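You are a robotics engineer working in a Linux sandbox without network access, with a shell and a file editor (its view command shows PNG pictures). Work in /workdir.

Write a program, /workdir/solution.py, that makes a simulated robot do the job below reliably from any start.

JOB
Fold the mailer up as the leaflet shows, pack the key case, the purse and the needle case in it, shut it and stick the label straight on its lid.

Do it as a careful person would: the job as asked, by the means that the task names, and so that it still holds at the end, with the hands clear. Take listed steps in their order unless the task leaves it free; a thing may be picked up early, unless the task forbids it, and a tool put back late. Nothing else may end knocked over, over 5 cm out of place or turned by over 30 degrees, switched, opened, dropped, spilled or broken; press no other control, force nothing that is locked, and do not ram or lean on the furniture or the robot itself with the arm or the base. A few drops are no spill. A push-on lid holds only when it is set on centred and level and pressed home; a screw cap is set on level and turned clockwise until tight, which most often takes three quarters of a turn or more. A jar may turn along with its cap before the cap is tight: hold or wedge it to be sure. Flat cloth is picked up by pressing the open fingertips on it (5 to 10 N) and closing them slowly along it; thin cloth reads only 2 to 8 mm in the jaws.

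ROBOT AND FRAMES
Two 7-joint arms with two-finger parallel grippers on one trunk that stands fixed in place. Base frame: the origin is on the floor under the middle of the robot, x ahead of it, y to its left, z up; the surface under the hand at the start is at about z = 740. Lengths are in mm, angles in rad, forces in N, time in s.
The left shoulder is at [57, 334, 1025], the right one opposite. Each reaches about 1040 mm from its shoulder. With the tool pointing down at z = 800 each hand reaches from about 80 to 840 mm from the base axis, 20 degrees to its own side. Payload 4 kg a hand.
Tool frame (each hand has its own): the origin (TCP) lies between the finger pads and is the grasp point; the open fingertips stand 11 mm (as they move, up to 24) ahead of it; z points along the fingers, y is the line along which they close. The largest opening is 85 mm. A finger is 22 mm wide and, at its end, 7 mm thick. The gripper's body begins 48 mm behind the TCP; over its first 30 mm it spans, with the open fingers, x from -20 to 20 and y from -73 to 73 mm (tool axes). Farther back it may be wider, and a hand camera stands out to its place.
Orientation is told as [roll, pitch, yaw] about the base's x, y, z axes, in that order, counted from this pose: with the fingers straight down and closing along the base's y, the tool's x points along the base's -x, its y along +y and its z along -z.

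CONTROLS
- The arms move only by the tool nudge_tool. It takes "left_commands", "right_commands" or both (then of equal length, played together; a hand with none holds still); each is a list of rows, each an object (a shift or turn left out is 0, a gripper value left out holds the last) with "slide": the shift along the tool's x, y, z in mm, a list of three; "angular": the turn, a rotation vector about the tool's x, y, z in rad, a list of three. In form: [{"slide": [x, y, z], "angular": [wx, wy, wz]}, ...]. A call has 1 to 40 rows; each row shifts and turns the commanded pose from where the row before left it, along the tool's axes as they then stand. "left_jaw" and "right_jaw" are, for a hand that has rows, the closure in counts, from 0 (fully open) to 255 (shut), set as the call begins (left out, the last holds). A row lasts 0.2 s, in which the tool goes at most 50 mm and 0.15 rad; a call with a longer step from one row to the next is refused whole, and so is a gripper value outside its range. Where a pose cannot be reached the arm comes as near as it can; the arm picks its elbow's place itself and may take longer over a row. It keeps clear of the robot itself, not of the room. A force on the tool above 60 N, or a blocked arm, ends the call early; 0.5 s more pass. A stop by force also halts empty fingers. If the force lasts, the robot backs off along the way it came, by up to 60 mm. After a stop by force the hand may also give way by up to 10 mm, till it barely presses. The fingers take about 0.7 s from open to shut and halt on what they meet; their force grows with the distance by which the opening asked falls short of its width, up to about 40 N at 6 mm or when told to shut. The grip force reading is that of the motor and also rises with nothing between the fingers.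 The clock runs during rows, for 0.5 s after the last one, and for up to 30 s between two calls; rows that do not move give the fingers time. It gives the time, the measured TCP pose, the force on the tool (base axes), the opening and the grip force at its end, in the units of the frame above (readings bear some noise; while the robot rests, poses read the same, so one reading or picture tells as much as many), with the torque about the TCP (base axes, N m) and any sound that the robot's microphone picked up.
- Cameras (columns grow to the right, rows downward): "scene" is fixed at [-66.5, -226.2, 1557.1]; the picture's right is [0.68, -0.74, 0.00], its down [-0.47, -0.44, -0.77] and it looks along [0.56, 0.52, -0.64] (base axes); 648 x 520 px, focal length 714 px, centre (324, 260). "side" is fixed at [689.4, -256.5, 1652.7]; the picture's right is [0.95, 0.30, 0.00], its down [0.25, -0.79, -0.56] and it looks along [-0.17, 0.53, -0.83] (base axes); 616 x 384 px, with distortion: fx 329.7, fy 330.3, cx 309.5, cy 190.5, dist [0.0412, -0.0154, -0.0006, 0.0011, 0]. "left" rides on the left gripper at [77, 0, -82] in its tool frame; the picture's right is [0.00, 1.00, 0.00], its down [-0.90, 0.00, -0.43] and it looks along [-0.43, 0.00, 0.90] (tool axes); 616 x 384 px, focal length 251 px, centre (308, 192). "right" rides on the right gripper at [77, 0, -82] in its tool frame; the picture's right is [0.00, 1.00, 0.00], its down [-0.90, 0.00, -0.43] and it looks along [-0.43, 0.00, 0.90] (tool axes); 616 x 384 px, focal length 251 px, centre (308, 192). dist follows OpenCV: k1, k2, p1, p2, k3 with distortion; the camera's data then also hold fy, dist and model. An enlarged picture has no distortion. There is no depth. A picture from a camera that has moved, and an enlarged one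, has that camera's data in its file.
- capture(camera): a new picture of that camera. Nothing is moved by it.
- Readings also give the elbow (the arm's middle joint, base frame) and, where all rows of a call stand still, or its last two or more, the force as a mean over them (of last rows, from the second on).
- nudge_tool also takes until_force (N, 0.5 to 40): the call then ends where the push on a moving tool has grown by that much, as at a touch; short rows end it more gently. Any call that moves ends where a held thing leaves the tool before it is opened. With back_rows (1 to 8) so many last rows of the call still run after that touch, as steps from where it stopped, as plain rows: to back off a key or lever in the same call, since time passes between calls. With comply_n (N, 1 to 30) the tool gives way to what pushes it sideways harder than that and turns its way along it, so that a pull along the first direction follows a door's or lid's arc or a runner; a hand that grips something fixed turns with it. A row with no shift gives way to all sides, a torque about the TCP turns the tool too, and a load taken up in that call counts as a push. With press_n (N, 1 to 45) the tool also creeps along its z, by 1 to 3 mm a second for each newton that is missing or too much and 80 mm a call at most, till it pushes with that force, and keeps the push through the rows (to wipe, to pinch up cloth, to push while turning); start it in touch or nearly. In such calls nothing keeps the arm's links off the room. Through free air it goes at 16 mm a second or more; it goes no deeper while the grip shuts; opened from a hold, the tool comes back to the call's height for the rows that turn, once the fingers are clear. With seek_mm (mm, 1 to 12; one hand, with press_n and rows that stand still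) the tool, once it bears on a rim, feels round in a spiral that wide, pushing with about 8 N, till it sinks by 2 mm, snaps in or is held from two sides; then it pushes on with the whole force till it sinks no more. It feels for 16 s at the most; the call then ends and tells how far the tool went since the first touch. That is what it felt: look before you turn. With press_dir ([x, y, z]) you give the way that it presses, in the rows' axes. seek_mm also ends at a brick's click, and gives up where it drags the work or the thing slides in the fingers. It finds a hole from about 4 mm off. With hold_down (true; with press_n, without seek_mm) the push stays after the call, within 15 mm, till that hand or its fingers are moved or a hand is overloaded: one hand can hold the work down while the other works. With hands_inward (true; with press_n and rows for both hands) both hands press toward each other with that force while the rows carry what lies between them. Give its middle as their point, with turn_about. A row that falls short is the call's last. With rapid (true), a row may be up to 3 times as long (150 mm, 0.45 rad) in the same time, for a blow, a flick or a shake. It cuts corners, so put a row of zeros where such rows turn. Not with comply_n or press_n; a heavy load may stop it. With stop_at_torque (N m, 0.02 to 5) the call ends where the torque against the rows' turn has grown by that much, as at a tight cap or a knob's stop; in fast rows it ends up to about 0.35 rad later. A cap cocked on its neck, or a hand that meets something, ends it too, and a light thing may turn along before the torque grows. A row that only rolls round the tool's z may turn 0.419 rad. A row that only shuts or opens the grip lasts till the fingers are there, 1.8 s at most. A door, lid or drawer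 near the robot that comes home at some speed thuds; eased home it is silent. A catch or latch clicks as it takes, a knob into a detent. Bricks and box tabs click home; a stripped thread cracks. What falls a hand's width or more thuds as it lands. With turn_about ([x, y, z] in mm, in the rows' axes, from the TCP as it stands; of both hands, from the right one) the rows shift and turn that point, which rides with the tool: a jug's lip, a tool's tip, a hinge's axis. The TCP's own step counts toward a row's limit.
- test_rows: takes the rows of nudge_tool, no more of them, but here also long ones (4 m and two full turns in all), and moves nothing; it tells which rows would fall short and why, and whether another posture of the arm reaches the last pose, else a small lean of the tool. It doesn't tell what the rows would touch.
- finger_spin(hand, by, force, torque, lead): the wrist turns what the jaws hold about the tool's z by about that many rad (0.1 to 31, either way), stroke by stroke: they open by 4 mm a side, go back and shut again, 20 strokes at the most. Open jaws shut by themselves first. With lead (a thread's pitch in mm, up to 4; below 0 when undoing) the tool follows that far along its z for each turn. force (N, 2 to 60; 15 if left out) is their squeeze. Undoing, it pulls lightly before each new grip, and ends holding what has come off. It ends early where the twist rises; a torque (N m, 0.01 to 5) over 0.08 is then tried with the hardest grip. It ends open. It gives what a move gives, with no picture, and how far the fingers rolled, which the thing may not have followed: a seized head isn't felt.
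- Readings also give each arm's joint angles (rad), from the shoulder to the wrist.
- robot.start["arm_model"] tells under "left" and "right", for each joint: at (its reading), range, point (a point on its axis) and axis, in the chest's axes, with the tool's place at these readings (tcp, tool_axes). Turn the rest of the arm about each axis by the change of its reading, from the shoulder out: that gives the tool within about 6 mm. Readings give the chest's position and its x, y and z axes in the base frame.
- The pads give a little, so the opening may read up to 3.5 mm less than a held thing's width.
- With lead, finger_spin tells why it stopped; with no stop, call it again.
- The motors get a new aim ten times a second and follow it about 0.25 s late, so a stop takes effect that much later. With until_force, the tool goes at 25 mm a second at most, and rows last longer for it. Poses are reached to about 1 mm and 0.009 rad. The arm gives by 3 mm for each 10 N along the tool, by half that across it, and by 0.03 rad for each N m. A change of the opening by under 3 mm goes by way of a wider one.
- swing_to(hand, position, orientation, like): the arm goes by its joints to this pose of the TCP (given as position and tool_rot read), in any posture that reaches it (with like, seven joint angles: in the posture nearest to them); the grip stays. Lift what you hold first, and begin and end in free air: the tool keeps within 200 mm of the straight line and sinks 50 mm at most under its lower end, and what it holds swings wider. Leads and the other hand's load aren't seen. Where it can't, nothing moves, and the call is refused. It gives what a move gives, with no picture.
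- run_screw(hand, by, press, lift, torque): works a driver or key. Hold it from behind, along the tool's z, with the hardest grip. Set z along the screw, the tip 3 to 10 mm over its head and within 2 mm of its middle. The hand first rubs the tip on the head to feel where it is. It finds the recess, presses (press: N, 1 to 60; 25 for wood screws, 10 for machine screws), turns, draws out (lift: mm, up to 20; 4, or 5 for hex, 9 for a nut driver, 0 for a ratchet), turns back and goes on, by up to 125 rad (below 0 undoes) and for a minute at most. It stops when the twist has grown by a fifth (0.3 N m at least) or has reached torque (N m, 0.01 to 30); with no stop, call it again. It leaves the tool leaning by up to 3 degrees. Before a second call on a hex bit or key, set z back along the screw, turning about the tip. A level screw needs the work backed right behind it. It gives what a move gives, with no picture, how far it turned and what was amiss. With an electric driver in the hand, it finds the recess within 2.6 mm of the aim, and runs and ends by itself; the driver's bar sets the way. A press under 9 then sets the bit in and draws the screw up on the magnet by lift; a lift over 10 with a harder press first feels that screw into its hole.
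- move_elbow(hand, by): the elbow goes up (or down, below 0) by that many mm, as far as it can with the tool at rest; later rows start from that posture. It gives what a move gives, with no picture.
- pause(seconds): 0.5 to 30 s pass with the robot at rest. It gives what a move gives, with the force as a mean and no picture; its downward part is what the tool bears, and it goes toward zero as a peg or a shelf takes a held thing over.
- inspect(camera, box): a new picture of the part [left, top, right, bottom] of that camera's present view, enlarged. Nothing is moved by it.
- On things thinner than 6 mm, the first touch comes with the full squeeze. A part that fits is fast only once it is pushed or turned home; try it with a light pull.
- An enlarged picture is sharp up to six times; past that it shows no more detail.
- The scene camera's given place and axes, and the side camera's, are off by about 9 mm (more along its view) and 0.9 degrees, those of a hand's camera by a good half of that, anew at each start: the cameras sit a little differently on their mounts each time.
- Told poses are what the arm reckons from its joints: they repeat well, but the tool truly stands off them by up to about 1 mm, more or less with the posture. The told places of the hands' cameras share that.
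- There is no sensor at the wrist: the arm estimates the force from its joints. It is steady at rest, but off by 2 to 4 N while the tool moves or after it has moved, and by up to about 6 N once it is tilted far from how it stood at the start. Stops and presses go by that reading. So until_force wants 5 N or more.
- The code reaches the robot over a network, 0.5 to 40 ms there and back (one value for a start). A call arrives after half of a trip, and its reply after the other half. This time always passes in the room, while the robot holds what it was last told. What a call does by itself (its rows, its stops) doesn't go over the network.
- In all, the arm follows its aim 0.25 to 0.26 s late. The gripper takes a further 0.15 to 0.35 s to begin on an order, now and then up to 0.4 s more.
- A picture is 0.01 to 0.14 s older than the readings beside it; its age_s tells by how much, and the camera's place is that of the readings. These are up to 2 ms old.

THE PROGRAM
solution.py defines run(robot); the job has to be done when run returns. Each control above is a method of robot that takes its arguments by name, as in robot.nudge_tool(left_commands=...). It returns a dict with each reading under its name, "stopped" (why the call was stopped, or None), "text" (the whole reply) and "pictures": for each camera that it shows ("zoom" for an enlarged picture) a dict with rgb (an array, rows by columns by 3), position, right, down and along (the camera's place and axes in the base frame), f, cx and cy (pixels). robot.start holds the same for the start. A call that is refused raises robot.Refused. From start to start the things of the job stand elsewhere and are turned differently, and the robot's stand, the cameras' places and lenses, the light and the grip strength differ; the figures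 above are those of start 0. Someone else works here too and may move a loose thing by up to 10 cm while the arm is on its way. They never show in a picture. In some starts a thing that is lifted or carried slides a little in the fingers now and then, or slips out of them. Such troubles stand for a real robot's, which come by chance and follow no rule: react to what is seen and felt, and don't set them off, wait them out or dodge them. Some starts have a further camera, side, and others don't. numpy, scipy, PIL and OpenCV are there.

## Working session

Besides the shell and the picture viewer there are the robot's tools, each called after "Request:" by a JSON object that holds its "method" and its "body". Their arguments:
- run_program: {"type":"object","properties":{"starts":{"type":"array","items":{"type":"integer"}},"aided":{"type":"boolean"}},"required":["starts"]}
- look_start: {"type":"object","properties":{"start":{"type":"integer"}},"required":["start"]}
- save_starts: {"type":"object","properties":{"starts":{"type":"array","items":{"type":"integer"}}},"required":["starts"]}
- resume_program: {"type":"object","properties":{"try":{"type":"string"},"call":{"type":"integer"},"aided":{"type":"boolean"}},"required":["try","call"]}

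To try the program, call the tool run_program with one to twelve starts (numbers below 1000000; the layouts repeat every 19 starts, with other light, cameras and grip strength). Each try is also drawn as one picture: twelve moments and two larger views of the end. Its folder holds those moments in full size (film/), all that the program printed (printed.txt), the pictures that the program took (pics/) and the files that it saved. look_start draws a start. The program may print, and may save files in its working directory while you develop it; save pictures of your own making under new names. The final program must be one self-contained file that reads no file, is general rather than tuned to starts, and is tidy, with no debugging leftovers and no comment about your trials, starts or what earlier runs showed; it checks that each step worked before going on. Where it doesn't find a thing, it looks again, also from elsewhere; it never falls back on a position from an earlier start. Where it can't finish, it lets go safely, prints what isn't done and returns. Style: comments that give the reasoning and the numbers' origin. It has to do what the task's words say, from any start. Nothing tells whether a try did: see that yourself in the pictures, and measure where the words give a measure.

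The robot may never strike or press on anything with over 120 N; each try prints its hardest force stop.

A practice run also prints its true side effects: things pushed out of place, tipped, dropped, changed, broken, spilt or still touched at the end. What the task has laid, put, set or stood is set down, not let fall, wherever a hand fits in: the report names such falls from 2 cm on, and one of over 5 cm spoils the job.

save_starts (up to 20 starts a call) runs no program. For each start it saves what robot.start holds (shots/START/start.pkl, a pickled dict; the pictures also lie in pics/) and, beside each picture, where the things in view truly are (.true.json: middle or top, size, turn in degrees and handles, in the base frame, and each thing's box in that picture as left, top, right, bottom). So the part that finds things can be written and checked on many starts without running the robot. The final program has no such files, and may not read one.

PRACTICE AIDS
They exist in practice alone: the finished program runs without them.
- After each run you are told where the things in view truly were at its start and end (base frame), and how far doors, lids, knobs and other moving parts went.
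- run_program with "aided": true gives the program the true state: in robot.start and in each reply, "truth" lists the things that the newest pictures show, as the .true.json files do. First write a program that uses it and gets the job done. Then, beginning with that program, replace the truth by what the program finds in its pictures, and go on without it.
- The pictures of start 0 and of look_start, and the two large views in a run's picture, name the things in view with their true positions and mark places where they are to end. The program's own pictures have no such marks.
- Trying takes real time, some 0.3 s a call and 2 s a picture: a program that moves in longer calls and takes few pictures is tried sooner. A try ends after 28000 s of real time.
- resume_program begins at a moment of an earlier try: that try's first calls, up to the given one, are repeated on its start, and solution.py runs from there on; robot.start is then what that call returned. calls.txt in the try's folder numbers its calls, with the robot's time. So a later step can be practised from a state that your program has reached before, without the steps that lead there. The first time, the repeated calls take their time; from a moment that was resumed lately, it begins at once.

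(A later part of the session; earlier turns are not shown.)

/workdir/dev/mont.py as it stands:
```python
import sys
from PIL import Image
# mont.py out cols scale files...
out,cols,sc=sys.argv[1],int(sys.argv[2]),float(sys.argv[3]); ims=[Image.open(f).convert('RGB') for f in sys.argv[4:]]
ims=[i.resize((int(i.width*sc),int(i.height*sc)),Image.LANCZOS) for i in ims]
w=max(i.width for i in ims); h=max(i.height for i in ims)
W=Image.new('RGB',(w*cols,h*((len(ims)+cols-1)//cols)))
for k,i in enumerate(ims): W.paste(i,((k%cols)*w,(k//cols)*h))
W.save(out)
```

View /workdir/runs/078_start103/film.png

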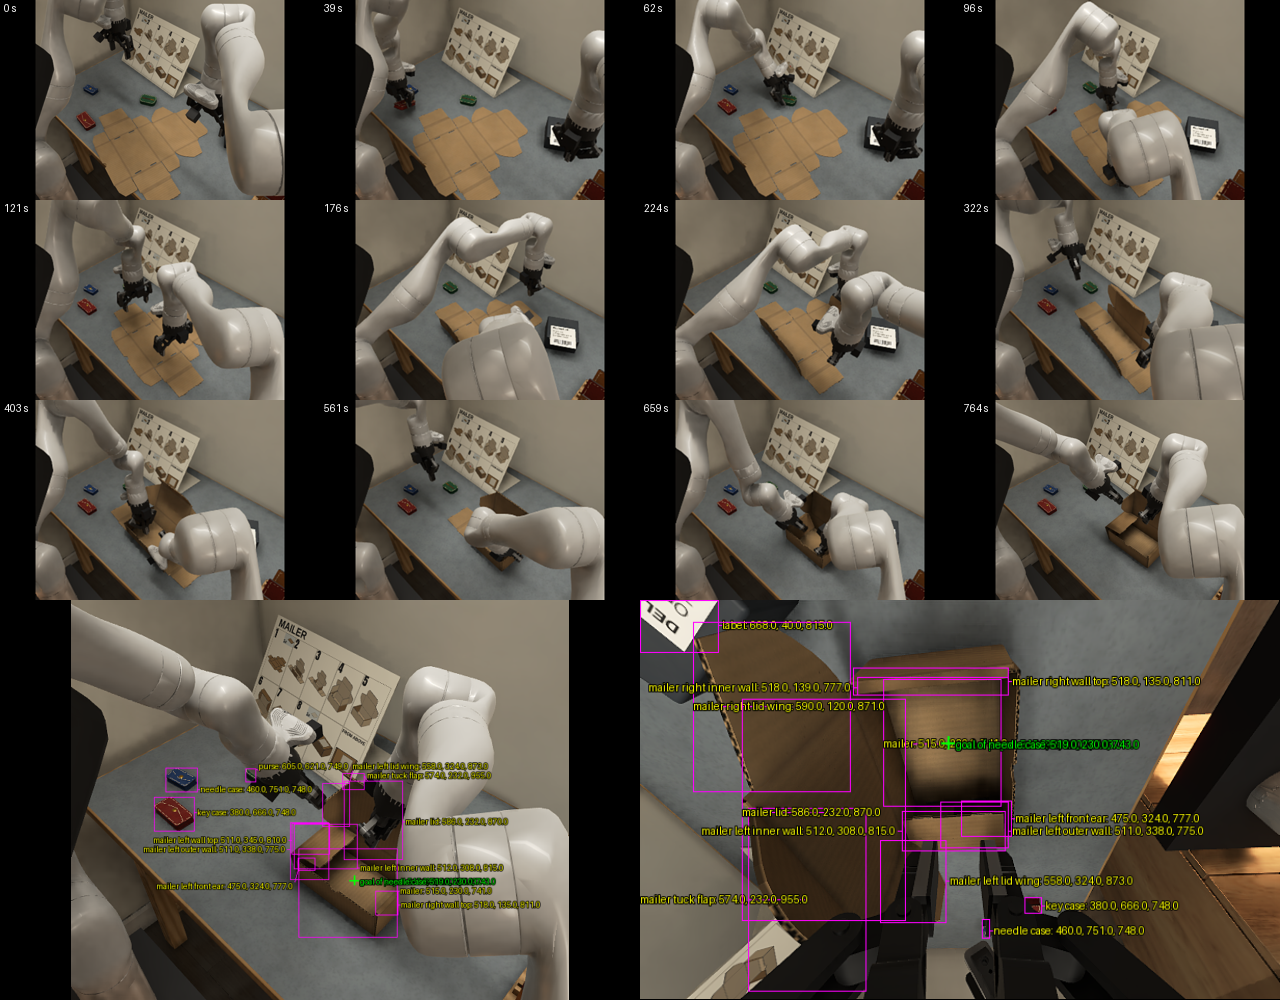

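```bash
cd /workdir; sed -n 470,720p src/f_job.py
```

```text
                             (u, 230, 35, 0, 12, 90), (u, 200, 35, 0, 20, 90)], 0)
            self.go('left', [(u, 170, 40, 0, 26, 90), (u, 140, 45, 0, 30, 90), push(75)], speed=80)
            self.go('left', [push(fold) for fold in (*range(85, 126, 10), 133, 140, 147, top)], speed=50, loaded=True)
            self.arms.wait(8)
            self.go('left', [push(fold) for fold in (130, 115, 100, 85, 75)] + [(u, 160, 60, 0, 5, 90)], speed=100)
            self.go('left', [(u, 180, 230, 0, 0, 90)])
            if self.measure('left', 'back', 40, 110, place=2, lid=3, flap=5) > 75:
                break
        self.let_go()
        self.go('left', [(-220, 180, 240, 0, 0, 90)])

    def ear(self, side, end):
        """Pushes an ear in, near its tip and only 17 mm up, so that its wall isn't tipped over with it."""
        m, s, e, name = self.mailer, SIDE[side], END[end], f'{side} {end} ear'

        def push(fold):
            # The hand leans far out to its side; at the back it also leans forward, away from the lid's wing.
            part = np.clip((fold - 30) / 70, 0, 1)
            lean = (s * (48 - 15 * part), -10 - 10 * part) if end == 'back' else (s * 48, 0)
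            contact = on_panel({end: m.angles[end], name: fold}, name, s * (EAR_CREASE + 44), e * (END_CREASE + 17))
            return tips_above(touching(*contact, (*lean, CAMERA_FRONT[side])), 9)   # clear of the strip
        for attempt in attempts(f'the {name} would not stay in'):
            top = 150 + 3 * attempt   # leaves 0.65 * (150 - 12) = 90
            behind = shifted(push(-13), 0, e * 20, 0)
            away = shifted(behind, s * 45, 0, 45)
            self.go(side, [raised(away, 100), away, behind], 0)
            self.go(side, [push(fold) for fold in (*range(-13, top, 12), top)], speed=60, loaded=True)
            self.arms.wait(7)
            self.go(side, [*map(push, (125, 105, 85, 65)), shifted(push(65), s * 70, 0, 50)], speed=100)
            if end == 'front':   # from there the camera would see an ear that still stands out only edge on
                self.go(side, [shifted(push(65), s * 70, -60, 65)])
            # An ear that is in is seen face on: enough to tell in from out, but not the degrees.
            if self.measure(side, name, -14, 120, place=1, **{end: 4}) > 45:
                break
        m.angles[name] = 87.0

    def true_wall(self, end):
        """Sets a wall upright, within the 8 degrees that friction holds; else its ears would bar the side walls."""
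        e = END[end]
        hold = (52, 22 if end == 'back' else -6, CAMERA_FRONT['right'])

        def push(fold):
            return touching(*on_panel({end: fold}, end, 76, e * (END_CREASE + 48)), hold)
        away = shifted(push(62), 70, 0, 30)
        self.go('right', [away, push(62)])
        self.go('right', [push(80), push(89)], speed=40, loaded=True, wait=1)
        self.go('right', [push(62), away], speed=150)
        self.mailer.angles[end] = 87.0

    def ears(self):
        """Each hand folds the ears of its side while the other one pins the bottom. The left one stays there."""
        for side in HANDS:
            other = OTHER[side]
            if self.holder:
                self.let_go()
            self.park(side, CAMERA_FRONT[side])
            self.park(other, HOLD_IN[other][5])
            self.hold(other, HOLD_IN[other])
            for end in ('back', 'front'):
                self.ear(side, end)
        for end in END:
            self.true_wall(end)

    def side_wall(self, side):
        """Prises a strip's end up, hooks under it to crease the outer wall, and rolls the inner wall into its slots."""
        m, s = self.mailer, SIDE[side]
        outer, top, inner = (f'{side} {name}' for name in ('outer', 'top', 'inner'))
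        self.park(side, 90)
        self.go(side, [(s * 230, 0, 100, 0, 0, 90)], 0)
        self.look(side, place=3)
        for _ in attempts(f'the {side} wall would not come up'):
            self.go(side, [(s * 255, 0, 60, 0, 0, 90)], 0)
            self.prise(side, inner, (s * STRIP_EDGE, 0), (-s, 0), 72, (0, 0, 90), height=50)
            # The strip is 144 mm long. The hook slips 10 mm under it and draws in toward the top as it rises.
            before, = hook_path(s, (150, 1.8))
            self.go(side, [raised(before, 30), before], HOOK, speed=100)
            self.go(side, hook_path(s, (134, 2.2), (130, 10), (128, 20), (126, 35)), speed=50, loaded=True)
            self.go(side, hook_path(s, (112, 45), (100, 58), (100, 70), (100, 80), (100, 89)),
                    speed=60, loaded=True, wait=10)
            self.go(side, hook_path(s, (100, 75), (100, 60), (105, 40), (165, 33), (200, 20)), speed=120)
            m.angles[inner] = 25.0
            if self.measure(side, outer, 0, 80, **{inner: 10}) > 20:   # high enough for a finger to pass under
                break
        self.arms.clicks = 0
        self.roll(side)
        self.lock(side)
        m.angles.update({outer: 90.0, top: 93.0, inner: 87.0, f'{side} front ear': 90.0, f'{side} back ear': 90.0})

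    def roll(self, side):
        """Raises the strip again with the inner finger and curls the inner wall over the ears, between the fingers."""
        s, wide = SIDE[side], 55

        def under(radius, angle, lean=50):
            return finger_at(round_side_crease(s, radius, angle), wide, leaning(s * lean, 0), (-s, 0, 0))
        self.go(side, [under(155, min(self.mailer.angles[f'{side} outer'] - 6, 27), 45), under(110, 33)], wide)
        self.go(side, [under(105, angle) for angle in (45, 60, 75, 88)], speed=70, loaded=True)
        self.go(side, [roll_pose(s, curl, wide) for curl in (*range(45, 116, 10), 123, 130)],
                speed=40, spin_rate=25, loaded=True)
        for curl, opening in ((141, 42), (153, 30), (168, 18), (180, 12)):   # the jaws do the rest
            self.go(side, [roll_pose(s, curl, opening)], opening, speed=12, spin_rate=10, loaded=True, wait=1)

    def lock(self, side):
        """The palm presses the fold down while the fingers, lightly shut on the wall, steer its tabs into their slots.

        Upright, the fingertips would reach the bottom before the palm reached the wall, so the hand leans by 30.
        """
        arms, seat = self.arms, vec(SIDE[side] * 94, 5, 20, *leaning(0, 30))
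        for _ in attempts(f'the {side} wall did not lock', 4):
            self.go(side, [seat], 12, speed=30, spin_rate=15, loaded=True)
            arms.press(side, 6)
            self.go(side, [self.where(side)], 6.5, wait=4, loaded=True)   # about 12 N on the 9.8 mm wall
            arms.press(side, 45, wait=8)
            arms.press(side, 45, wait=4, jaws={side: 19})
            if arms.clicks >= 2:   # one for each tab
                break
            self.go(side, [raised(self.where(side), 30)], 14, speed=40)
        self.go(side, [raised(self.where(side), 14)], 24, speed=40)
        self.go(side, [raised(seat, 100)], speed=120)

    def slide(self):
        """The right hand takes the half-made box by its locked wall to where the left one has room to lean out."""
        m, grip = self.mailer, vec(95, 5, 45, *leaning(0, 30))
        self.go('right', [raised(grip, 75), grip], 24, speed=120)
        self.go('right', [grip], 6.5, wait=3)
        m.centre, m.yaw = self.packing.centre.copy(), self.packing.yaw
        self.go('right', [grip], speed=80)
        self.go('right', [grip], 24, wait=3)
        self.go('right', [raised(grip, 75)], speed=120)

    def side_walls(self):
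        self.side_wall('right')
        self.let_go()
        self.park('left', 90)
        self.slide()
        self.park('right', HOLD_IN['right'][5])
        self.go('left', [(-200, 0, 170, -10, 0, 90)], 0)
        self.look('left', place=6)
        self.hold('right', HOLD_IN['right'])
        self.side_wall('left')
        self.let_go()
        self.park('right')

    # -------------------------------------------------------------------------------- shutting

    def pinch_wings(self):
        """Each hand comes in from its side and takes its wing."""
        m = self.mailer
        for _ in attempts('a wing was not caught'):
            grip = {hand: [wing_pose(hand, m.angles['back'], m.tilt(), m.angles[f'{hand} wing'])] for hand in HANDS}
            beside = {hand: [shifted(grip[hand][0], SIDE[hand] * 60, 0, 10)] for hand in HANDS}
            for hand in HANDS:
                self.park(hand, grip[hand][0][5])
            self.both({hand: beside[hand] + grip[hand] for hand in HANDS}, jaws=dict(left=60, right=60))
            self.both(grip, jaws=dict(left=0, right=0), wait=4)
            if min(map(self.arms.width, HANDS)) > IN_FINGERS:
                return
            self.both(grip, jaws=dict(left=OPEN, right=OPEN), wait=3)
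            self.both(beside)
            self.park('right')
            self.park('left', LID_VIEW[5])
            self.go('left', [LID_VIEW], OPEN)
            self.look('left', place=4, back=3, lid=6, **{'left wing': 15, 'right wing': 15})

    def wings(self):
        """Both hands turn the wings in and lower the lid by them till the side walls keep them there.

        That takes a tilt of 21 degrees; held at 50, the lid comes back to about 35. Meanwhile the box is slid out.
        """
        m, arms = self.mailer, self.arms
        self.pinch_wings()
        back, slide = m.angles['back'], m.local(self.shutting.centre)
        self.both({hand: [wing_pose(hand, back, m.tilt(), fold) for fold in range(12, 97, 12)] for hand in HANDS},
                  loaded=True)
        self.both({hand: [shifted(wing_pose(hand, back, part * 50, 96), *part * slide)
                          for part in np.linspace(0.1, 1, 10)] for hand in HANDS}, loaded=True, speed=60, spin_rate=20)
        m.centre += m.way(slide)
        arms.wait(6)
        at = {hand: m.into(arms.aim[hand]) for hand in HANDS}
        self.both({hand: [at[hand]] for hand in HANDS}, jaws=dict(left=24, right=24), wait=3)
        # The lid's spring lifts the wings' corners 22 mm along the fingers, so these draw back before they go aside.
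        clear = {hand: backed(at[hand], 30) for hand in HANDS}
        self.both({hand: [clear[hand]] for hand in HANDS}, speed=100)
        self.both({hand: [shifted(clear[hand], s * 110, 0, 0), shifted(clear[hand], s * 170, 0, 110)]
                   for hand, s in SIDE.items()}, speed=150)
        self.park('left', LID_VIEW[5])
        self.park('right', 90)
        m.angles.update({'back': 87.0, 'lid': 34.0, 'flap': 9.5, 'left wing': 87.0, 'right wing': 87.0})

    def catch_wings(self):
        """Wings that have sprung out are pushed in from both sides, and the lid is drawn down by them."""
        m = self.mailer
        back, first = m.angles['back'], m.tilt()

        def push(side, tilt, fold, out=0):
            s, name = SIDE[side], side + ' wing'
            contact = on_panel(lid_angles(back, tilt, **{name: fold}), name, s * (WING_CREASE + 28), LID_CREASE + 85)
            return shifted(touching(*contact, (s * 35, -10, 90 - s * 90)), s * out, 0, out / 2)
        for hand in HANDS:
            self.park(hand, push(hand, 0, 0)[5])
        self.both({hand: [push(hand, first, 35, 70), push(hand, first, 35)] for hand in HANDS},
                  jaws=dict(left=0, right=0))
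        # Folded past square, the wings pass inside the walls and give the fingers a hold on the lid.
        legs = [(first, fold) for fold in (55, 70, 85, 100, 108)] + [(tilt, 108) for tilt in np.linspace(first, 54, 5)]
        self.both({hand: [push(hand, *leg) for leg in legs] for hand in HANDS}, speed=30, loaded=True)
        self.arms.wait(6)
        self.both({hand: [push(hand, 54, 108, 90)] for hand in HANDS}, speed=80)
        for hand in HANDS:
            self.park(hand)
        m.angles.update({'lid': 36.0, 'left wing': 87.0, 'right wing': 87.0})

    def crease_flap(self):
        """A push on the straight flap would only shut the lid, so a finger on the right wall stops the wing.

        That finger comes from the front, under the flap's sweep, and pins the box with its tip's lower edge.
        """
        m = self.mailer
        stop = vec(92.5, -33, 82, 0, -68, 90)   # the wing meets it with the lid tilted by 38 degrees
        before, aside = raised(backed(stop, 60), 15), (170, -120, 150, 5, -40, 90)
        self.park('right', 90)
        self.go('right', [aside, before], 0)
        self.look('both', place=4, lid=3, flap=4)
        self.go('right', [raised(stop, 5)], speed=60)
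        self.pin('right', 0, 29)
        # A wing may also catch on its wall before it meets the stop, so the push counts on only 4 degrees more.
        back, first, stopped = m.angles['back'], min(m.angles['flap'], 30), min(38, m.tilt() + 4)

        def push(fold, tilt=stopped, more=0):
            """Near the stop, so as not to turn the box. As the flap passes level, the tip's other edge takes over."""
            reach = np.interp(tilt + fold, (60, 85, 95, 125), (46, 51, 33, 42)) + more
            return touching(*on_panel(lid_angles(back, tilt, flap=fold), 'flap', 30, FLAP_CREASE + reach), (-15, 0, 90))
        over = push(first, stopped - 11)
        self.go('left', [(-160, -10, 270, -15, 0, 90), raised(over, 45), raised(over, 5)], 0)
        self.go('left', [push(first, stopped - 4), *map(push, np.linspace(first, 108, 11))], speed=50, loaded=True)
        self.arms.wait(8)
        # It leaves toward the flap's edge: a finger that got past it would push the lid up and free the wings.
        way_back = [push(fold, more=more) for fold, more in ((95, 2), (80, 8), (65, 18), (45, 12))]
        self.go('left', way_back, speed=70)
        self.go('left', [raised(way_back[-1], 70), (-160, -10, 250, -15, 0, 90), LID_VIEW], OPEN)
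        self.let_go([before, aside])
        self.park('right', 0)
        m.angles['flap'] = 62.0   # 0.65 * (108 - 12)

    def tuck(self):
        """One finger keeps the flap curled to go in behind the front wall, while the other presses the lid down."""
        m = self.mailer
        self.park('right', 0)
        self.go('right', [(135, 0, 125, 25, 0, 0)], 70)
        self.look('both', place=4, lid=3, flap=4)
        # Both fingertips bear on the wall's outer edge, 3 mm clear of the wing; leaning more, they would slide off.
        self.hold('right', (102.5, 0, 65, 14, 0, 0), 70, newtons=20, over=40)
        self.look('left', back=1, lid=3)
```

```bash
cd /workdir; sed -n 270,400p runs/078_start103/calls.txt | cut -c1-200; ls runs/078_start103/pics | tail -30
```

```text
270 509.4 s nudge_tool
271 510.9 s nudge_tool
272 513.3 s nudge_tool
273 515.2 s nudge_tool
274 516.9 s nudge_tool
275 519.0 s nudge_tool
276 520.5 s nudge_tool
277 522.0 s nudge_tool
278 522.7 s nudge_tool
279 524.0 s nudge_tool
280 525.9 s nudge_tool
281 528.2 s nudge_tool
282 530.0 s nudge_tool
283 531.4 s nudge_tool
284 532.8 s nudge_tool
285 534.1 s nudge_tool
286 535.9 s nudge_tool
287 538.2 s nudge_tool
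288 540.1 s nudge_tool
289 541.6 s nudge_tool
290 543.9 s nudge_tool
291 545.3 s nudge_tool
292 546.6 s nudge_tool
293 548.9 s nudge_tool
294 550.4 s nudge_tool
295 552.7 s nudge_tool
296 554.3 s move_elbow
297 556.6 s nudge_tool
298 558.3 s nudge_tool
299 560.8 s nudge_tool
300 562.5 s nudge_tool
301 563.8 s nudge_tool
302 565.5 s nudge_tool
303 567.8 s nudge_tool
304 576.1 s swing_to
305 578.0 s nudge_tool
306 579.5 s nudge_tool
307 581.0 s nudge_tool
308 583.5 s nudge_tool
309 584.8 s nudge_tool
310 585.9 s pause
311 585.9 s capture
312 589.8 s nudge_tool
313 591.1 s nudge_tool
314 592.8 s nudge_tool
315 593.5 s nudge_tool
316 594.4 s nudge_tool
317 595.4 s pause
318 595.4 s capture
319 597.9 s nudge_tool
320 600.0 s nudge_tool
321 601.5 s nudge_tool
322 604.4 s nudge_tool
323 608.8 s nudge_tool
324 610.3 s nudge_tool
325 611.3 s pause
326 611.3 s capture
327 613.6 s nudge_tool
328 616.3 s nudge_tool
329 621.3 s nudge_tool
330 624.2 s nudge_tool
331 625.2 s pause
332 625.2 s capture
333 627.5 s nudge_tool
334 629.6 s nudge_tool
335 635.0 s nudge_tool
336 636.4 s nudge_tool
337 638.2 s nudge_tool
338 639.5 s nudge_tool
339 641.2 s nudge_tool
340 642.5 s nudge_tool
341 643.8 s nudge_tool
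342 650.1 s nudge_tool
343 652.5 s nudge_tool
344 658.8 s nudge_tool
345 660.8 s nudge_tool
346 662.1 s nudge_tool
347 663.4 s nudge_tool
348 669.7 s nudge_tool
349 671.4 s nudge_tool
350 672.9 s nudge_tool
351 679.2 s nudge_tool
352 680.7 s nudge_tool
353 681.8 s nudge_tool
354 683.4 s nudge_tool
355 684.8 s nudge_tool
356 686.4 s nudge_tool
357 687.9 s nudge_tool
358 689.4 s nudge_tool
359 690.9 s nudge_tool
360 692.3 s nudge_tool
361 693.7 s nudge_tool
362 695.1 s nudge_tool
363 696.6 s nudge_tool
364 698.2 s nudge_tool
365 699.9 s nudge_tool
366 701.4 s nudge_tool
367 703.0 s nudge_tool
368 704.7 s nudge_tool
369 706.2 s nudge_tool
370 707.8 s nudge_tool
371 709.4 s nudge_tool
372 710.9 s nudge_tool
373 712.5 s nudge_tool
374 714.1 s nudge_tool
375 715.6 s nudge_tool
376 717.1 s nudge_tool
377 718.6 s nudge_tool
378 720.4 s nudge_tool
379 722.1 s nudge_tool
380 723.8 s nudge_tool
381 725.4 s nudge_tool
382 727.0 s nudge_tool
383 728.6 s nudge_tool
384 730.4 s nudge_tool
385 732.1 s nudge_tool
386 733.9 s nudge_tool
387 735.4 s nudge_tool
388 737.1 s nudge_tool
389 738.7 s nudge_tool
390 740.3 s nudge_tool
391 742.0 s nudge_tool
392 743.6 s nudge_tool
393 750.6 s nudge_tool
394 753.5 s nudge_tool
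395 759.7 s nudge_tool
396 760.6 s nudge_tool
397 763.9 s nudge_tool
142_left.json
142_left.png
152_left.json
152_left.png
183_left.json
183_left.png
199_left.json
199_left.png
226_left.json
226_left.png
234_left.json
234_left.png
263_right.json
263_right.png
272_right.json
272_right.png
288_right.json
288_right.png
296_right.json
296_right.png
304_right.json
304_right.png
357_left.json
357_left.png
365_left.json
365_left.png
373_left.json
373_left.png
380_left.json
380_left.png
```

```bash
cd /workdir; ls runs/078_start103/pics/*.png | tr '\n' ' '; python dev/mont.py tmp/m.png 2 1 runs/078_start103/pics/{357,365,373,380}_left.png; cat dev/tail.py | head -150
```

```text
runs/078_start103/pics/000_left.png runs/078_start103/pics/000_right.png runs/078_start103/pics/000_scene.png runs/078_start103/pics/000_side.png runs/078_start103/pics/003_left.png runs/078_start103/pics/005_right.png runs/078_start103/pics/013_left.png runs/078_start103/pics/016_right.png runs/078_start103/pics/020_left.png runs/078_start103/pics/026_left.png runs/078_start103/pics/047_left.png runs/078_start103/pics/053_left.png runs/078_start103/pics/075_left.png runs/078_start103/pics/087_left.png runs/078_start103/pics/093_left.png runs/078_start103/pics/095_right.png runs/078_start103/pics/103_left.png runs/078_start103/pics/105_right.png runs/078_start103/pics/115_left.png runs/078_start103/pics/124_left.png runs/078_start103/pics/133_left.png runs/078_start103/pics/142_left.png runs/078_start103/pics/152_left.png runs/078_start103/pics/183_left.png runs/078_start103/pics/199_left.png runs/078_start103/pics/226_left.png runs/078_start103/pics/234_left.png runs/078_start103/pics/263_right.png runs/078_start103/pics/272_right.png runs/078_start103/pics/288_right.png runs/078_start103/pics/296_right.png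 runs/078_start103/pics/304_right.png runs/078_start103/pics/357_left.png runs/078_start103/pics/365_left.png runs/078_start103/pics/373_left.png runs/078_start103/pics/380_left.png 

# =========================================================================== development harness
import pickle, time, traceback, base64
np.set_printoptions(precision=1, suppress=True, linewidth=200)
TRUE = {n: 'mailer ' + {'front': 'front wall', 'back': 'back wall', 'flap': 'tuck flap'}.get(n, n.replace('outer', 'outer wall').replace('inner', 'inner wall').replace('top', 'wall top').replace('wing', 'lid wing')) for n in PANELS if n != 'bottom'}
LIM = np.array([3.05, 2.2, 3.05, 2.53, 3.05, 2.03, 3.05])
LOG = open('log.txt', 'w', buffering=1)
def log(*a): print(*a, file=LOG)
short = lambda n: ''.join(w[0] for w in n.split()) if ' ' in n else n


class Spy:
    def __init__(s, robot, n=0):
        s._r, s.start, s.Refused, s.n, s.T, s.new, s.t, s.trace = robot, robot.start, robot.Refused, n, {}, {}, 0, []
        s.take(robot.start)

    def take(s, r):
        t = r.get('truth') or []
        s.new = {x['name']: x for x in (t['things'] if isinstance(t, dict) else t)}
        s.T.update(s.new)

    def __getattr__(s, name):
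        def call(**k):
            s.n += 1
            try: r = getattr(s._r, name)(**k)
            except s.Refused as e:
                log('  #%d REFUSED %s' % (s.n, str(e)[:300])); raise
            if name in ('capture', 'inspect'): s.take(r)
            s.t = r.get('t', s.t)
            if name == 'test_rows' and 'short' in r['text']: log('  #%d test of %d rows: %s' % (s.n, len(k['left_commands']), r['text'][:160]))
            if name == 'swing_to': log('  #%d swing %s %.0f s from %s to %s' % (s.n, k['hand'], r['t'] - s.trace[-1][2]['t'], np.round(s.trace[-1][2][k['hand'] + '_joint angles'], 1).tolist(), np.round(r[k['hand'] + '_joint angles'], 1).tolist()))
            if name != 'capture' and 'left_position' in r:
                s.trace.append((s.n, name, {a: b for a, b in r.items() if a not in ('pictures', 'truth')}, {a: b for a, b in k.items() if 'commands' not in a}))
                for h in HANDS:
                    q = np.array(r[h + '_joint angles'])
                    if (h + '_commands' in k) and ((LIM - np.abs(q)).min() < 0.02 or q[3] < 0.05): log('  #%d limit %s %s' % (s.n, h, np.round(q, 2).tolist()))
                if r['stopped'] and 'as much as was asked' not in r['stopped']: log('  #%d STOP %s' % (s.n, r['stopped'][:110]))
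                for l in r['text'].split('\n'):
                    if 'short by' in l or re.search('click|thud|crack|sound', l): log('  #%d %s' % (s.n, l[:200]))
            return r
        return call


def true_mailer(T):
    P, Q = [], []
    for n, (par, pt, way, _) in PANELS.items():
        if par == 'bottom' and TRUE[n] in T: P.append(pt); Q.append(T[TRUE[n]]['pivot'][:2])
    if 'mailer' in T: P.append((0, 0)); Q.append(T['mailer']['centre'][:2])
    if len(P) < 2: return None
    P, Q = np.array(P, float), np.array(Q); p, q = P - P.mean(0), Q - Q.mean(0)
    a = np.degrees(np.arctan2((p[:, 0] * q[:, 1] - p[:, 1] * q[:, 0]).sum(), (p * q).sum()))
    if 'mailer' in T and len(P) < 4: a = T['mailer']['yaw']
    m = Mailer(*(Q.mean(0) - turn_z(a)[:2, :2] @ P.mean(0)), a)
    m.angles = {n: T[k]['now'] for n, k in TRUE.items() if k in T}
    return m


class Dev(Job):
    FALLBACK = False

    def __init__(s, robot):
        super().__init__(robot); s.spy = robot; s.records = []; s.tag = ''

    def view(s, hand):
        v = s.last = super().view(hand); m = s.mailer
        s.records.append(dict(n=s.spy.n, hand=hand, tag=s.tag, w=s.arms.width(hand), mount=v.camera.mount.copy(), table=v.camera.table, truth=s.spy.new,
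                              belief=m and (*m.centre[:2], m.yaw, dict(m.angles)), poses={h: s.arms.pose(h) for h in HANDS}, widths={h: s.arms.width(h) for h in HANDS}))
        return v

    def report(s, what, names=(), fallback=True):
        m, t = s.mailer, true_mailer(s.spy.new)
        s.records[-1].update(what=what, after=(*m.centre[:2], m.yaw, dict(m.angles)))
        if t is None:
            return log('#%d t%.0f %s %s' % (s.spy.n, s.spy.t, s.tag, what[0]), m.centre[:2], '%.1f' % m.yaw, *['%s=%.0f' % (short(n), m.angles[n]) for n in names])
        d = t.local(m.centre)[:2]; dy = wrap(m.yaw - t.yaw)
        off = {n: m.angles[n] - a for n, a in t.angles.items()}
        bad = np.hypot(*d) > 5 or abs(dy) > 2 or any(abs(off.get(n, 0)) > 8 for n in names)
        log('#%d t%.0f %s %s at %s %.0f err %s %.1f' % (s.spy.n, s.spy.t, s.tag, what[0], t.centre[:2].round().astype(int), t.yaw, d, dy),
            *['%s=%.0f(%.0f)' % (short(n), m.angles[n], t.angles.get(n, np.nan)) for n in names], '|',
            *['%s %.0f(%.0f)' % (short(n), m.angles[n], t.angles[n]) for n, o in off.items() if abs(o) > 6 and n not in names],
            *(['tilt', s.spy.new['mailer']['tilt']] if s.spy.new.get('mailer', {}).get('tilt') else []), 'q%.2f' % agreement(m, [s.last]).mean(), '<<< BAD' if bad else '')
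        if bad and s.FALLBACK and fallback:
            m.centre, m.yaw = t.centre, t.yaw; m.angles.update(t.angles)

    def look(s, *a, **k):
        super().look(*a, **k); s.report(('look', a, k), [n for n in k if n in PANELS])

    def measure(s, hand, name, *a, **k):
        super().measure(hand, name, *a, **k); s.report(('measure', (hand, name, *a), k), [name] + [n for n in k if n in PANELS]); return s.mailer.angles[name]

    def look_at_lid(s):
        super().look_at_lid(); T = {}
        for r in s.records[-2:]: T.update(r['truth'])
        s.spy.new = T; s.report(('lid',), ['lid', 'flap', 'back', 'left wing', 'right wing'])

    def pull_clear(s, name):
        r = super().pull_clear(name)
        if r: s.things('pulled clear', [name])
        return r

    def find_blank_again(s):
        super().find_blank_again(); s.report(('blank',))

    def things(s, what, names):
        for n in names:
            p, t = s.label if n == 'label' else s.items[n], s.spy.new.get(n)
            if t: log('#%d t%.0f %s %s true %s %s tilt %s err %s %.0f' % (s.spy.n, s.spy.t, what, n, t['centre'], t['yaw'], t['tilt'], p.centre[:2] - t['centre'][:2], wrap(p.yaw - t['yaw'], 180)))

    def survey(s):
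        super().survey(); s.spy.new = s.spy.T; s.report(('survey',)); s.things('survey', [*ITEMS, 'label'])
        log('edge', s.room.edge, 'mounts', *[c.mount for c in s.cameras.values()])

    def drag(s, path):
        log('drag to', path[-1].centre[:2], '%.0f' % path[-1].yaw, 'B', s.packing.centre[:2], s.packing.yaw, 'C', s.shutting.centre[:2]); super().drag(path)

    def pick(s, name, leans):
        r = super().pick(name, leans); s.things('picked lean %s spin %.0f w%.1f' % (r, s.arms.aim['left'][5], s.arms.width('left')), [name]); return r

    def find_label_again(s):
        super().find_label_again(); s.things('again', ['label'])

    def pack(s, name, *a):
        def spy_find(n, v, g=GRID, level=0.0, f=find_item):
            p = f(n, v, g, level); t = s.spy.new.get(n)
            if level: log('  held', n, p and (s.mailer.local(p.centre)[:2], wrap(p.yaw - s.mailer.yaw, 180)), 'true', t and s.mailer.local(vec(*t['centre'])))
            return p
        real = find_item; globals()['find_item'] = spy_find
        try: super().pack(name, *a)
        finally: globals()['find_item'] = real
        s.report(('look', ('left',), {'back': 2}), ['back']); t = s.spy.new.get(name)
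        if t: log('packed', name, s.mailer.local(vec(*t['centre'])), 'yaw', wrap(t['yaw'] - s.mailer.yaw, 180), 'tilt', t['tilt'])

    def held_label(s, e):
        p = super().held_label(e); t = s.spy.new.get('label')
        if t: log('held label: seen', e.local(p.centre), '%.1f' % wrap(p.yaw - e.yaw), 'true', e.local(vec(*t['centre'])), '%.1f' % wrap(t['yaw'] - e.yaw), 'tilt', t['tilt'])
        return p

    def calibrate(s):
        was = [c.mount.copy() for c in s.cameras.values()]; super().calibrate(); s.report(('calibrate',))
        log('mount change', *[np.round(c.mount - w, 2).tolist() for c, w in zip(s.cameras.values(), was)])

    def stick(s, *a):
        s.things('peeled', ['label']); log('askew', a)
        try: super().stick(*a)
        finally:
            t, m = s.spy.new.get('label'), true_mailer(s.spy.new)
            if t and m: log('label on lid', m.local(vec(*t['centre'])), 'yaw %.1f' % wrap(t['yaw'] - m.yaw), 'tilt', t['tilt'], t['foot_top_z'])

    def state(s):
```

View /workdir/tmp/m.png

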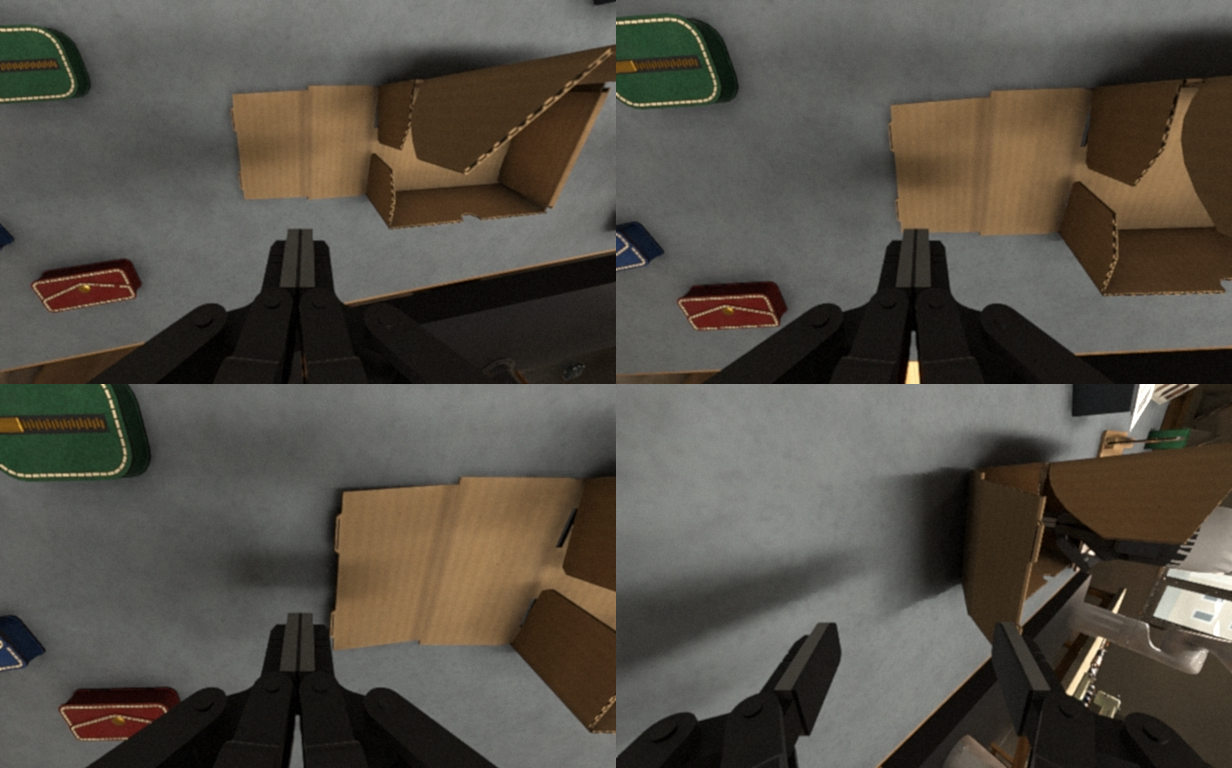

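```bash
cd /workdir; python dev/mont.py tmp/m.png 2 1 runs/078_start103/pics/{183_left,199_left,226_left,234_left,263_right,272_right}.png; sed -n 150,240p runs/078_start103/calls.txt | tr '\n' ';'; sed -n 150,220p dev/tail.py
```

```text
150 261.4 s pause;151 261.4 s capture;152 263.8 s nudge_tool;153 264.6 s nudge_tool;154 266.1 s nudge_tool;155 268.0 s move_elbow;156 269.9 s nudge_tool;157 271.3 s nudge_tool;158 273.7 s nudge_tool;159 275.8 s nudge_tool;160 279.2 s nudge_tool;161 287.7 s pause;162 290.2 s nudge_tool;163 291.8 s nudge_tool;164 292.8 s pause;165 292.8 s capture;166 294.4 s nudge_tool;167 296.4 s nudge_tool;168 299.1 s nudge_tool;169 301.6 s nudge_tool;170 303.3 s nudge_tool;171 304.4 s nudge_tool;172 305.6 s nudge_tool;173 307.2 s nudge_tool;174 310.1 s move_elbow;175 311.4 s nudge_tool;176 312.6 s nudge_tool;177 313.3 s nudge_tool;178 314.6 s nudge_tool;179 317.1 s move_elbow;180 319.2 s nudge_tool;181 321.5 s move_elbow;182 324.0 s nudge_tool;183 325.3 s nudge_tool;184 327.9 s nudge_tool;185 331.8 s nudge_tool;186 339.3 s pause;187 342.6 s nudge_tool;188 343.6 s pause;189 343.6 s capture;190 347.3 s nudge_tool;191 351.0 s nudge_tool;192 358.5 s pause;193 361.0 s nudge_tool;194 361.9 s nudge_tool;195 362.9 s pause;196 363.0 s capture;197 364.7 s nudge_tool;198 366.1 s nudge_tool;199 368.4 s nudge_tool;200 370.2 s nudge_tool;201 371.3 s nudge_tool;202 373.3 s move_elbow;203 374.4 s nudge_tool;204 375.8 s move_elbow;205 376.9 s nudge_tool;206 378.6 s move_elbow;207 379.7 s nudge_tool;208 381.8 s move_elbow;209 382.8 s nudge_tool;210 384.8 s move_elbow;211 387.5 s nudge_tool;212 388.2 s nudge_tool;213 389.5 s nudge_tool;214 391.2 s move_elbow;215 393.7 s nudge_tool;216 395.0 s nudge_tool;217 398.4 s nudge_tool;218 402.9 s nudge_tool;219 410.4 s pause;220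 412.9 s nudge_tool;221 414.7 s move_elbow;222 415.7 s pause;223 415.8 s capture;224 418.5 s nudge_tool;225 422.2 s nudge_tool;226 429.7 s pause;227 432.1 s nudge_tool;228 433.0 s nudge_tool;229 434.5 s move_elbow;230 435.5 s pause;231 435.5 s capture;232 437.4 s nudge_tool;233 439.1 s nudge_tool;234 440.4 s nudge_tool;235 443.1 s nudge_tool;236 444.9 s nudge_tool;237 446.2 s nudge_tool;238 448.4 s nudge_tool;239 450.0 s nudge_tool;240 451.6 s move_elbow;    def state(s):
        d = {k: v for k, v in vars(s).items() if k not in ('arms', 'spy', 'records', 'last')}
        flat = lambda o: ('@', type(o).__name__, {k: flat(v) for k, v in vars(o).items()}) if type(o).__name__ in ('Camera', 'Mailer', 'Place', 'Room') else {k: flat(v) for k, v in o.items()} if isinstance(o, dict) else o
        return dict(job=flat(d), aim=s.arms.aim, n=s.spy.n)

    def restore(s, state):
        def build(o):
            if isinstance(o, tuple) and len(o) == 3 and isinstance(o[0], str) and o[0] == '@':
                x = object.__new__(globals()[o[1]]); vars(x).update({k: build(v) for k, v in o[2].items()}); return x
            return {k: build(v) for k, v in o.items()} if isinstance(o, dict) else o
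        vars(s).update(build(state['job'])); s.arms.aim = state['aim']; s.spy.n = state['n']


def _tagged(name):
    def f(s, *a, **k):
        was, s.tag = s.tag, name + ''.join('_' + x for x in a if isinstance(x, str)).replace(' ', '_')
        try: return getattr(Job, name)(s, *a, **k)
        finally: s.tag = was
    return f
for _n in ('ear', 'side_wall', 'raise_lid', 'peel', 'catch_wings', 'crease_flap', 'tuck'): setattr(Dev, _n, _tagged(_n))


def dev_run(robot, until=None, state=None, first=None, extra=None, cls=None):
    import zlib
    spy = Spy(robot); job = (cls or Dev)(spy); t0 = time.time()
    steps = job.steps(); names = [f.__name__ for _, f in steps]
    if state: job.restore(pickle.loads(zlib.decompress(base64.b64decode(state))))
    try:
        for (_, step), name in list(zip(steps, names))[names.index(first) if first else 0:]:
            if name == until: break
            job.tag = name
            open('state_%s.txt' % name, 'wb').write(base64.b64encode(zlib.compress(pickle.dumps(job.state()))))
            log('== %s #%d t%.0f real %.0f' % (name, spy.n, spy.t, time.time() - t0))
            step()
        if extra: extra(job)
        print('OK t%.0f real %.0f' % (spy.t, time.time() - t0)); log('OK t%.0f real %.0f' % (spy.t, time.time() - t0))
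    except (Failed, robot.Refused) as e:
        print('FAILED in', job.tag, e); log('FAILED #%d t%.0f' % (spy.n, spy.t), job.tag, e, [l.split(', in ')[1].split()[0] + ':' + re.search(r'line (\d+)', l)[1] for l in traceback.format_tb(e.__traceback__) if ', in ' in l][1:])
        for c in ('scene', *HANDS): spy.capture(camera=c)
        log({short(n): spy.T[k]['now'] for n, k in TRUE.items() if k in spy.T})
        job.withdraw()
    except Exception:
        log(traceback.format_exc()); print(traceback.format_exc()[-400:])
    finally:
        pickle.dump(job.records, open('records.pkl', 'wb')); pickle.dump(spy.trace, open('trace.pkl', 'wb'))
```

View /workdir/tmp/m.png

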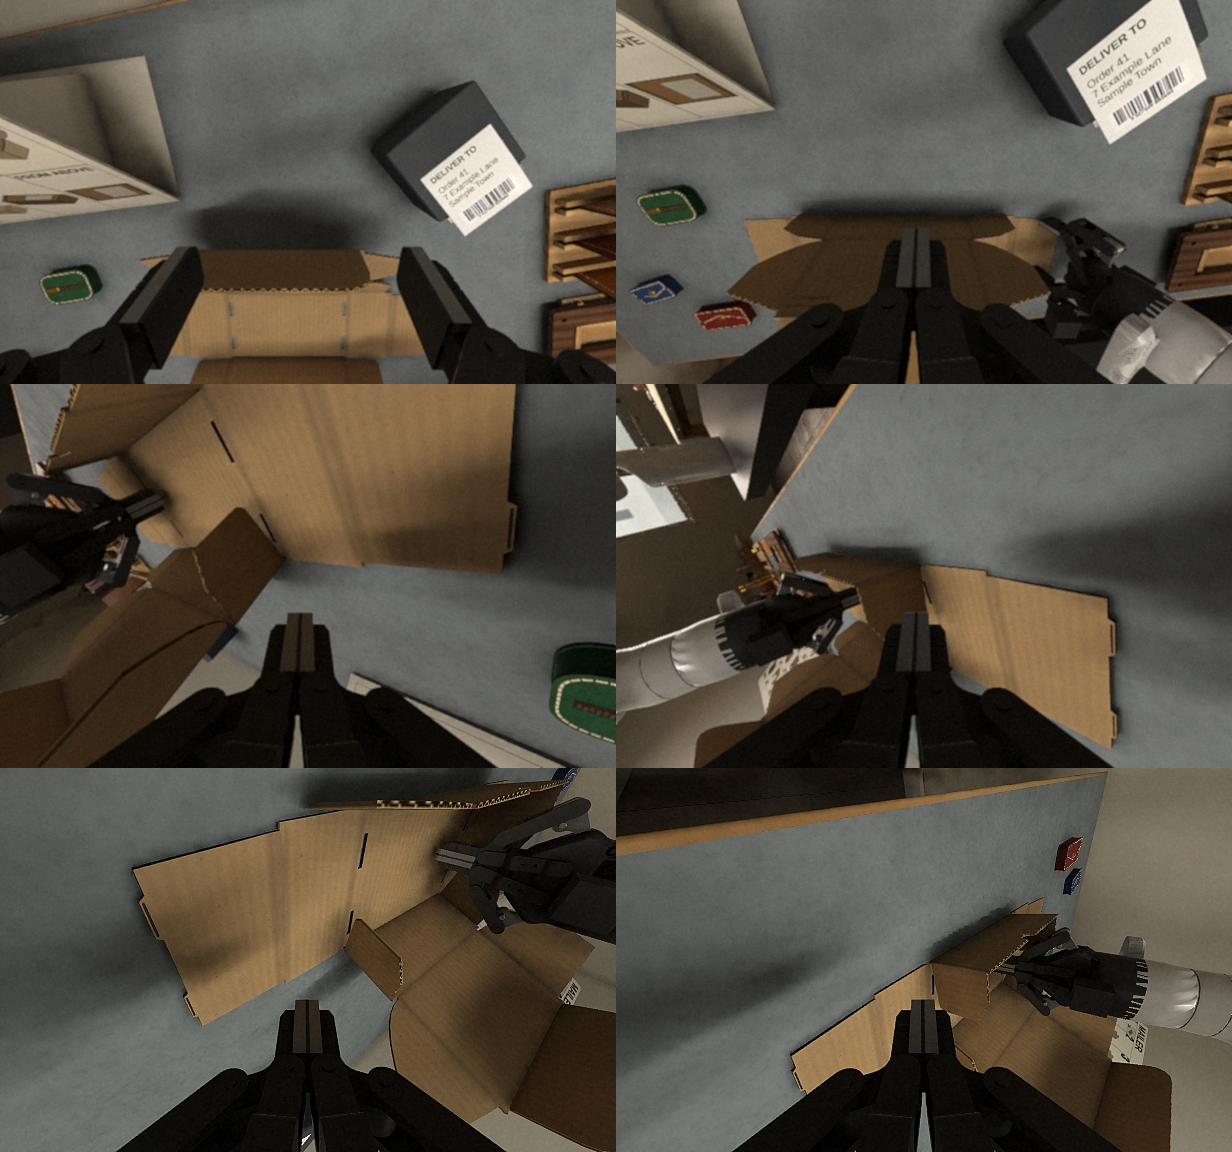

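```bash
cd /workdir; python dev/mont.py tmp/m.png 2 1 runs/078_start103/pics/{288_right,296_right,304_right,357_left}.png;python dev/mont.py tmp/m2.png 2 1 runs/078_start103/film/{08_403s,09_561s}.png; sed -n 240,272p runs/078_start103/calls.txt | tr '\n' ';'
```

```text
240 451.6 s move_elbow;241 453.2 s nudge_tool;242 454.9 s nudge_tool;243 456.6 s nudge_tool;244 457.6 s nudge_tool;245 458.6 s pause;246 458.7 s capture;247 460.9 s nudge_tool;248 463.0 s nudge_tool;249 464.5 s nudge_tool;250 467.4 s nudge_tool;251 471.8 s nudge_tool;252 473.3 s nudge_tool;253 474.3 s pause;254 474.3 s capture;255 476.7 s nudge_tool;256 479.5 s nudge_tool;257 484.4 s nudge_tool;258 487.4 s nudge_tool;259 489.8 s move_elbow;260 490.8 s pause;261 490.8 s capture;262 493.2 s nudge_tool;263 495.3 s nudge_tool;264 500.0 s nudge_tool;265 501.3 s nudge_tool;266 502.7 s nudge_tool;267 504.8 s nudge_tool;268 506.1 s nudge_tool;269 507.4 s nudge_tool;270 509.4 s nudge_tool;271 510.9 s nudge_tool;272 513.3 s nudge_tool;
```

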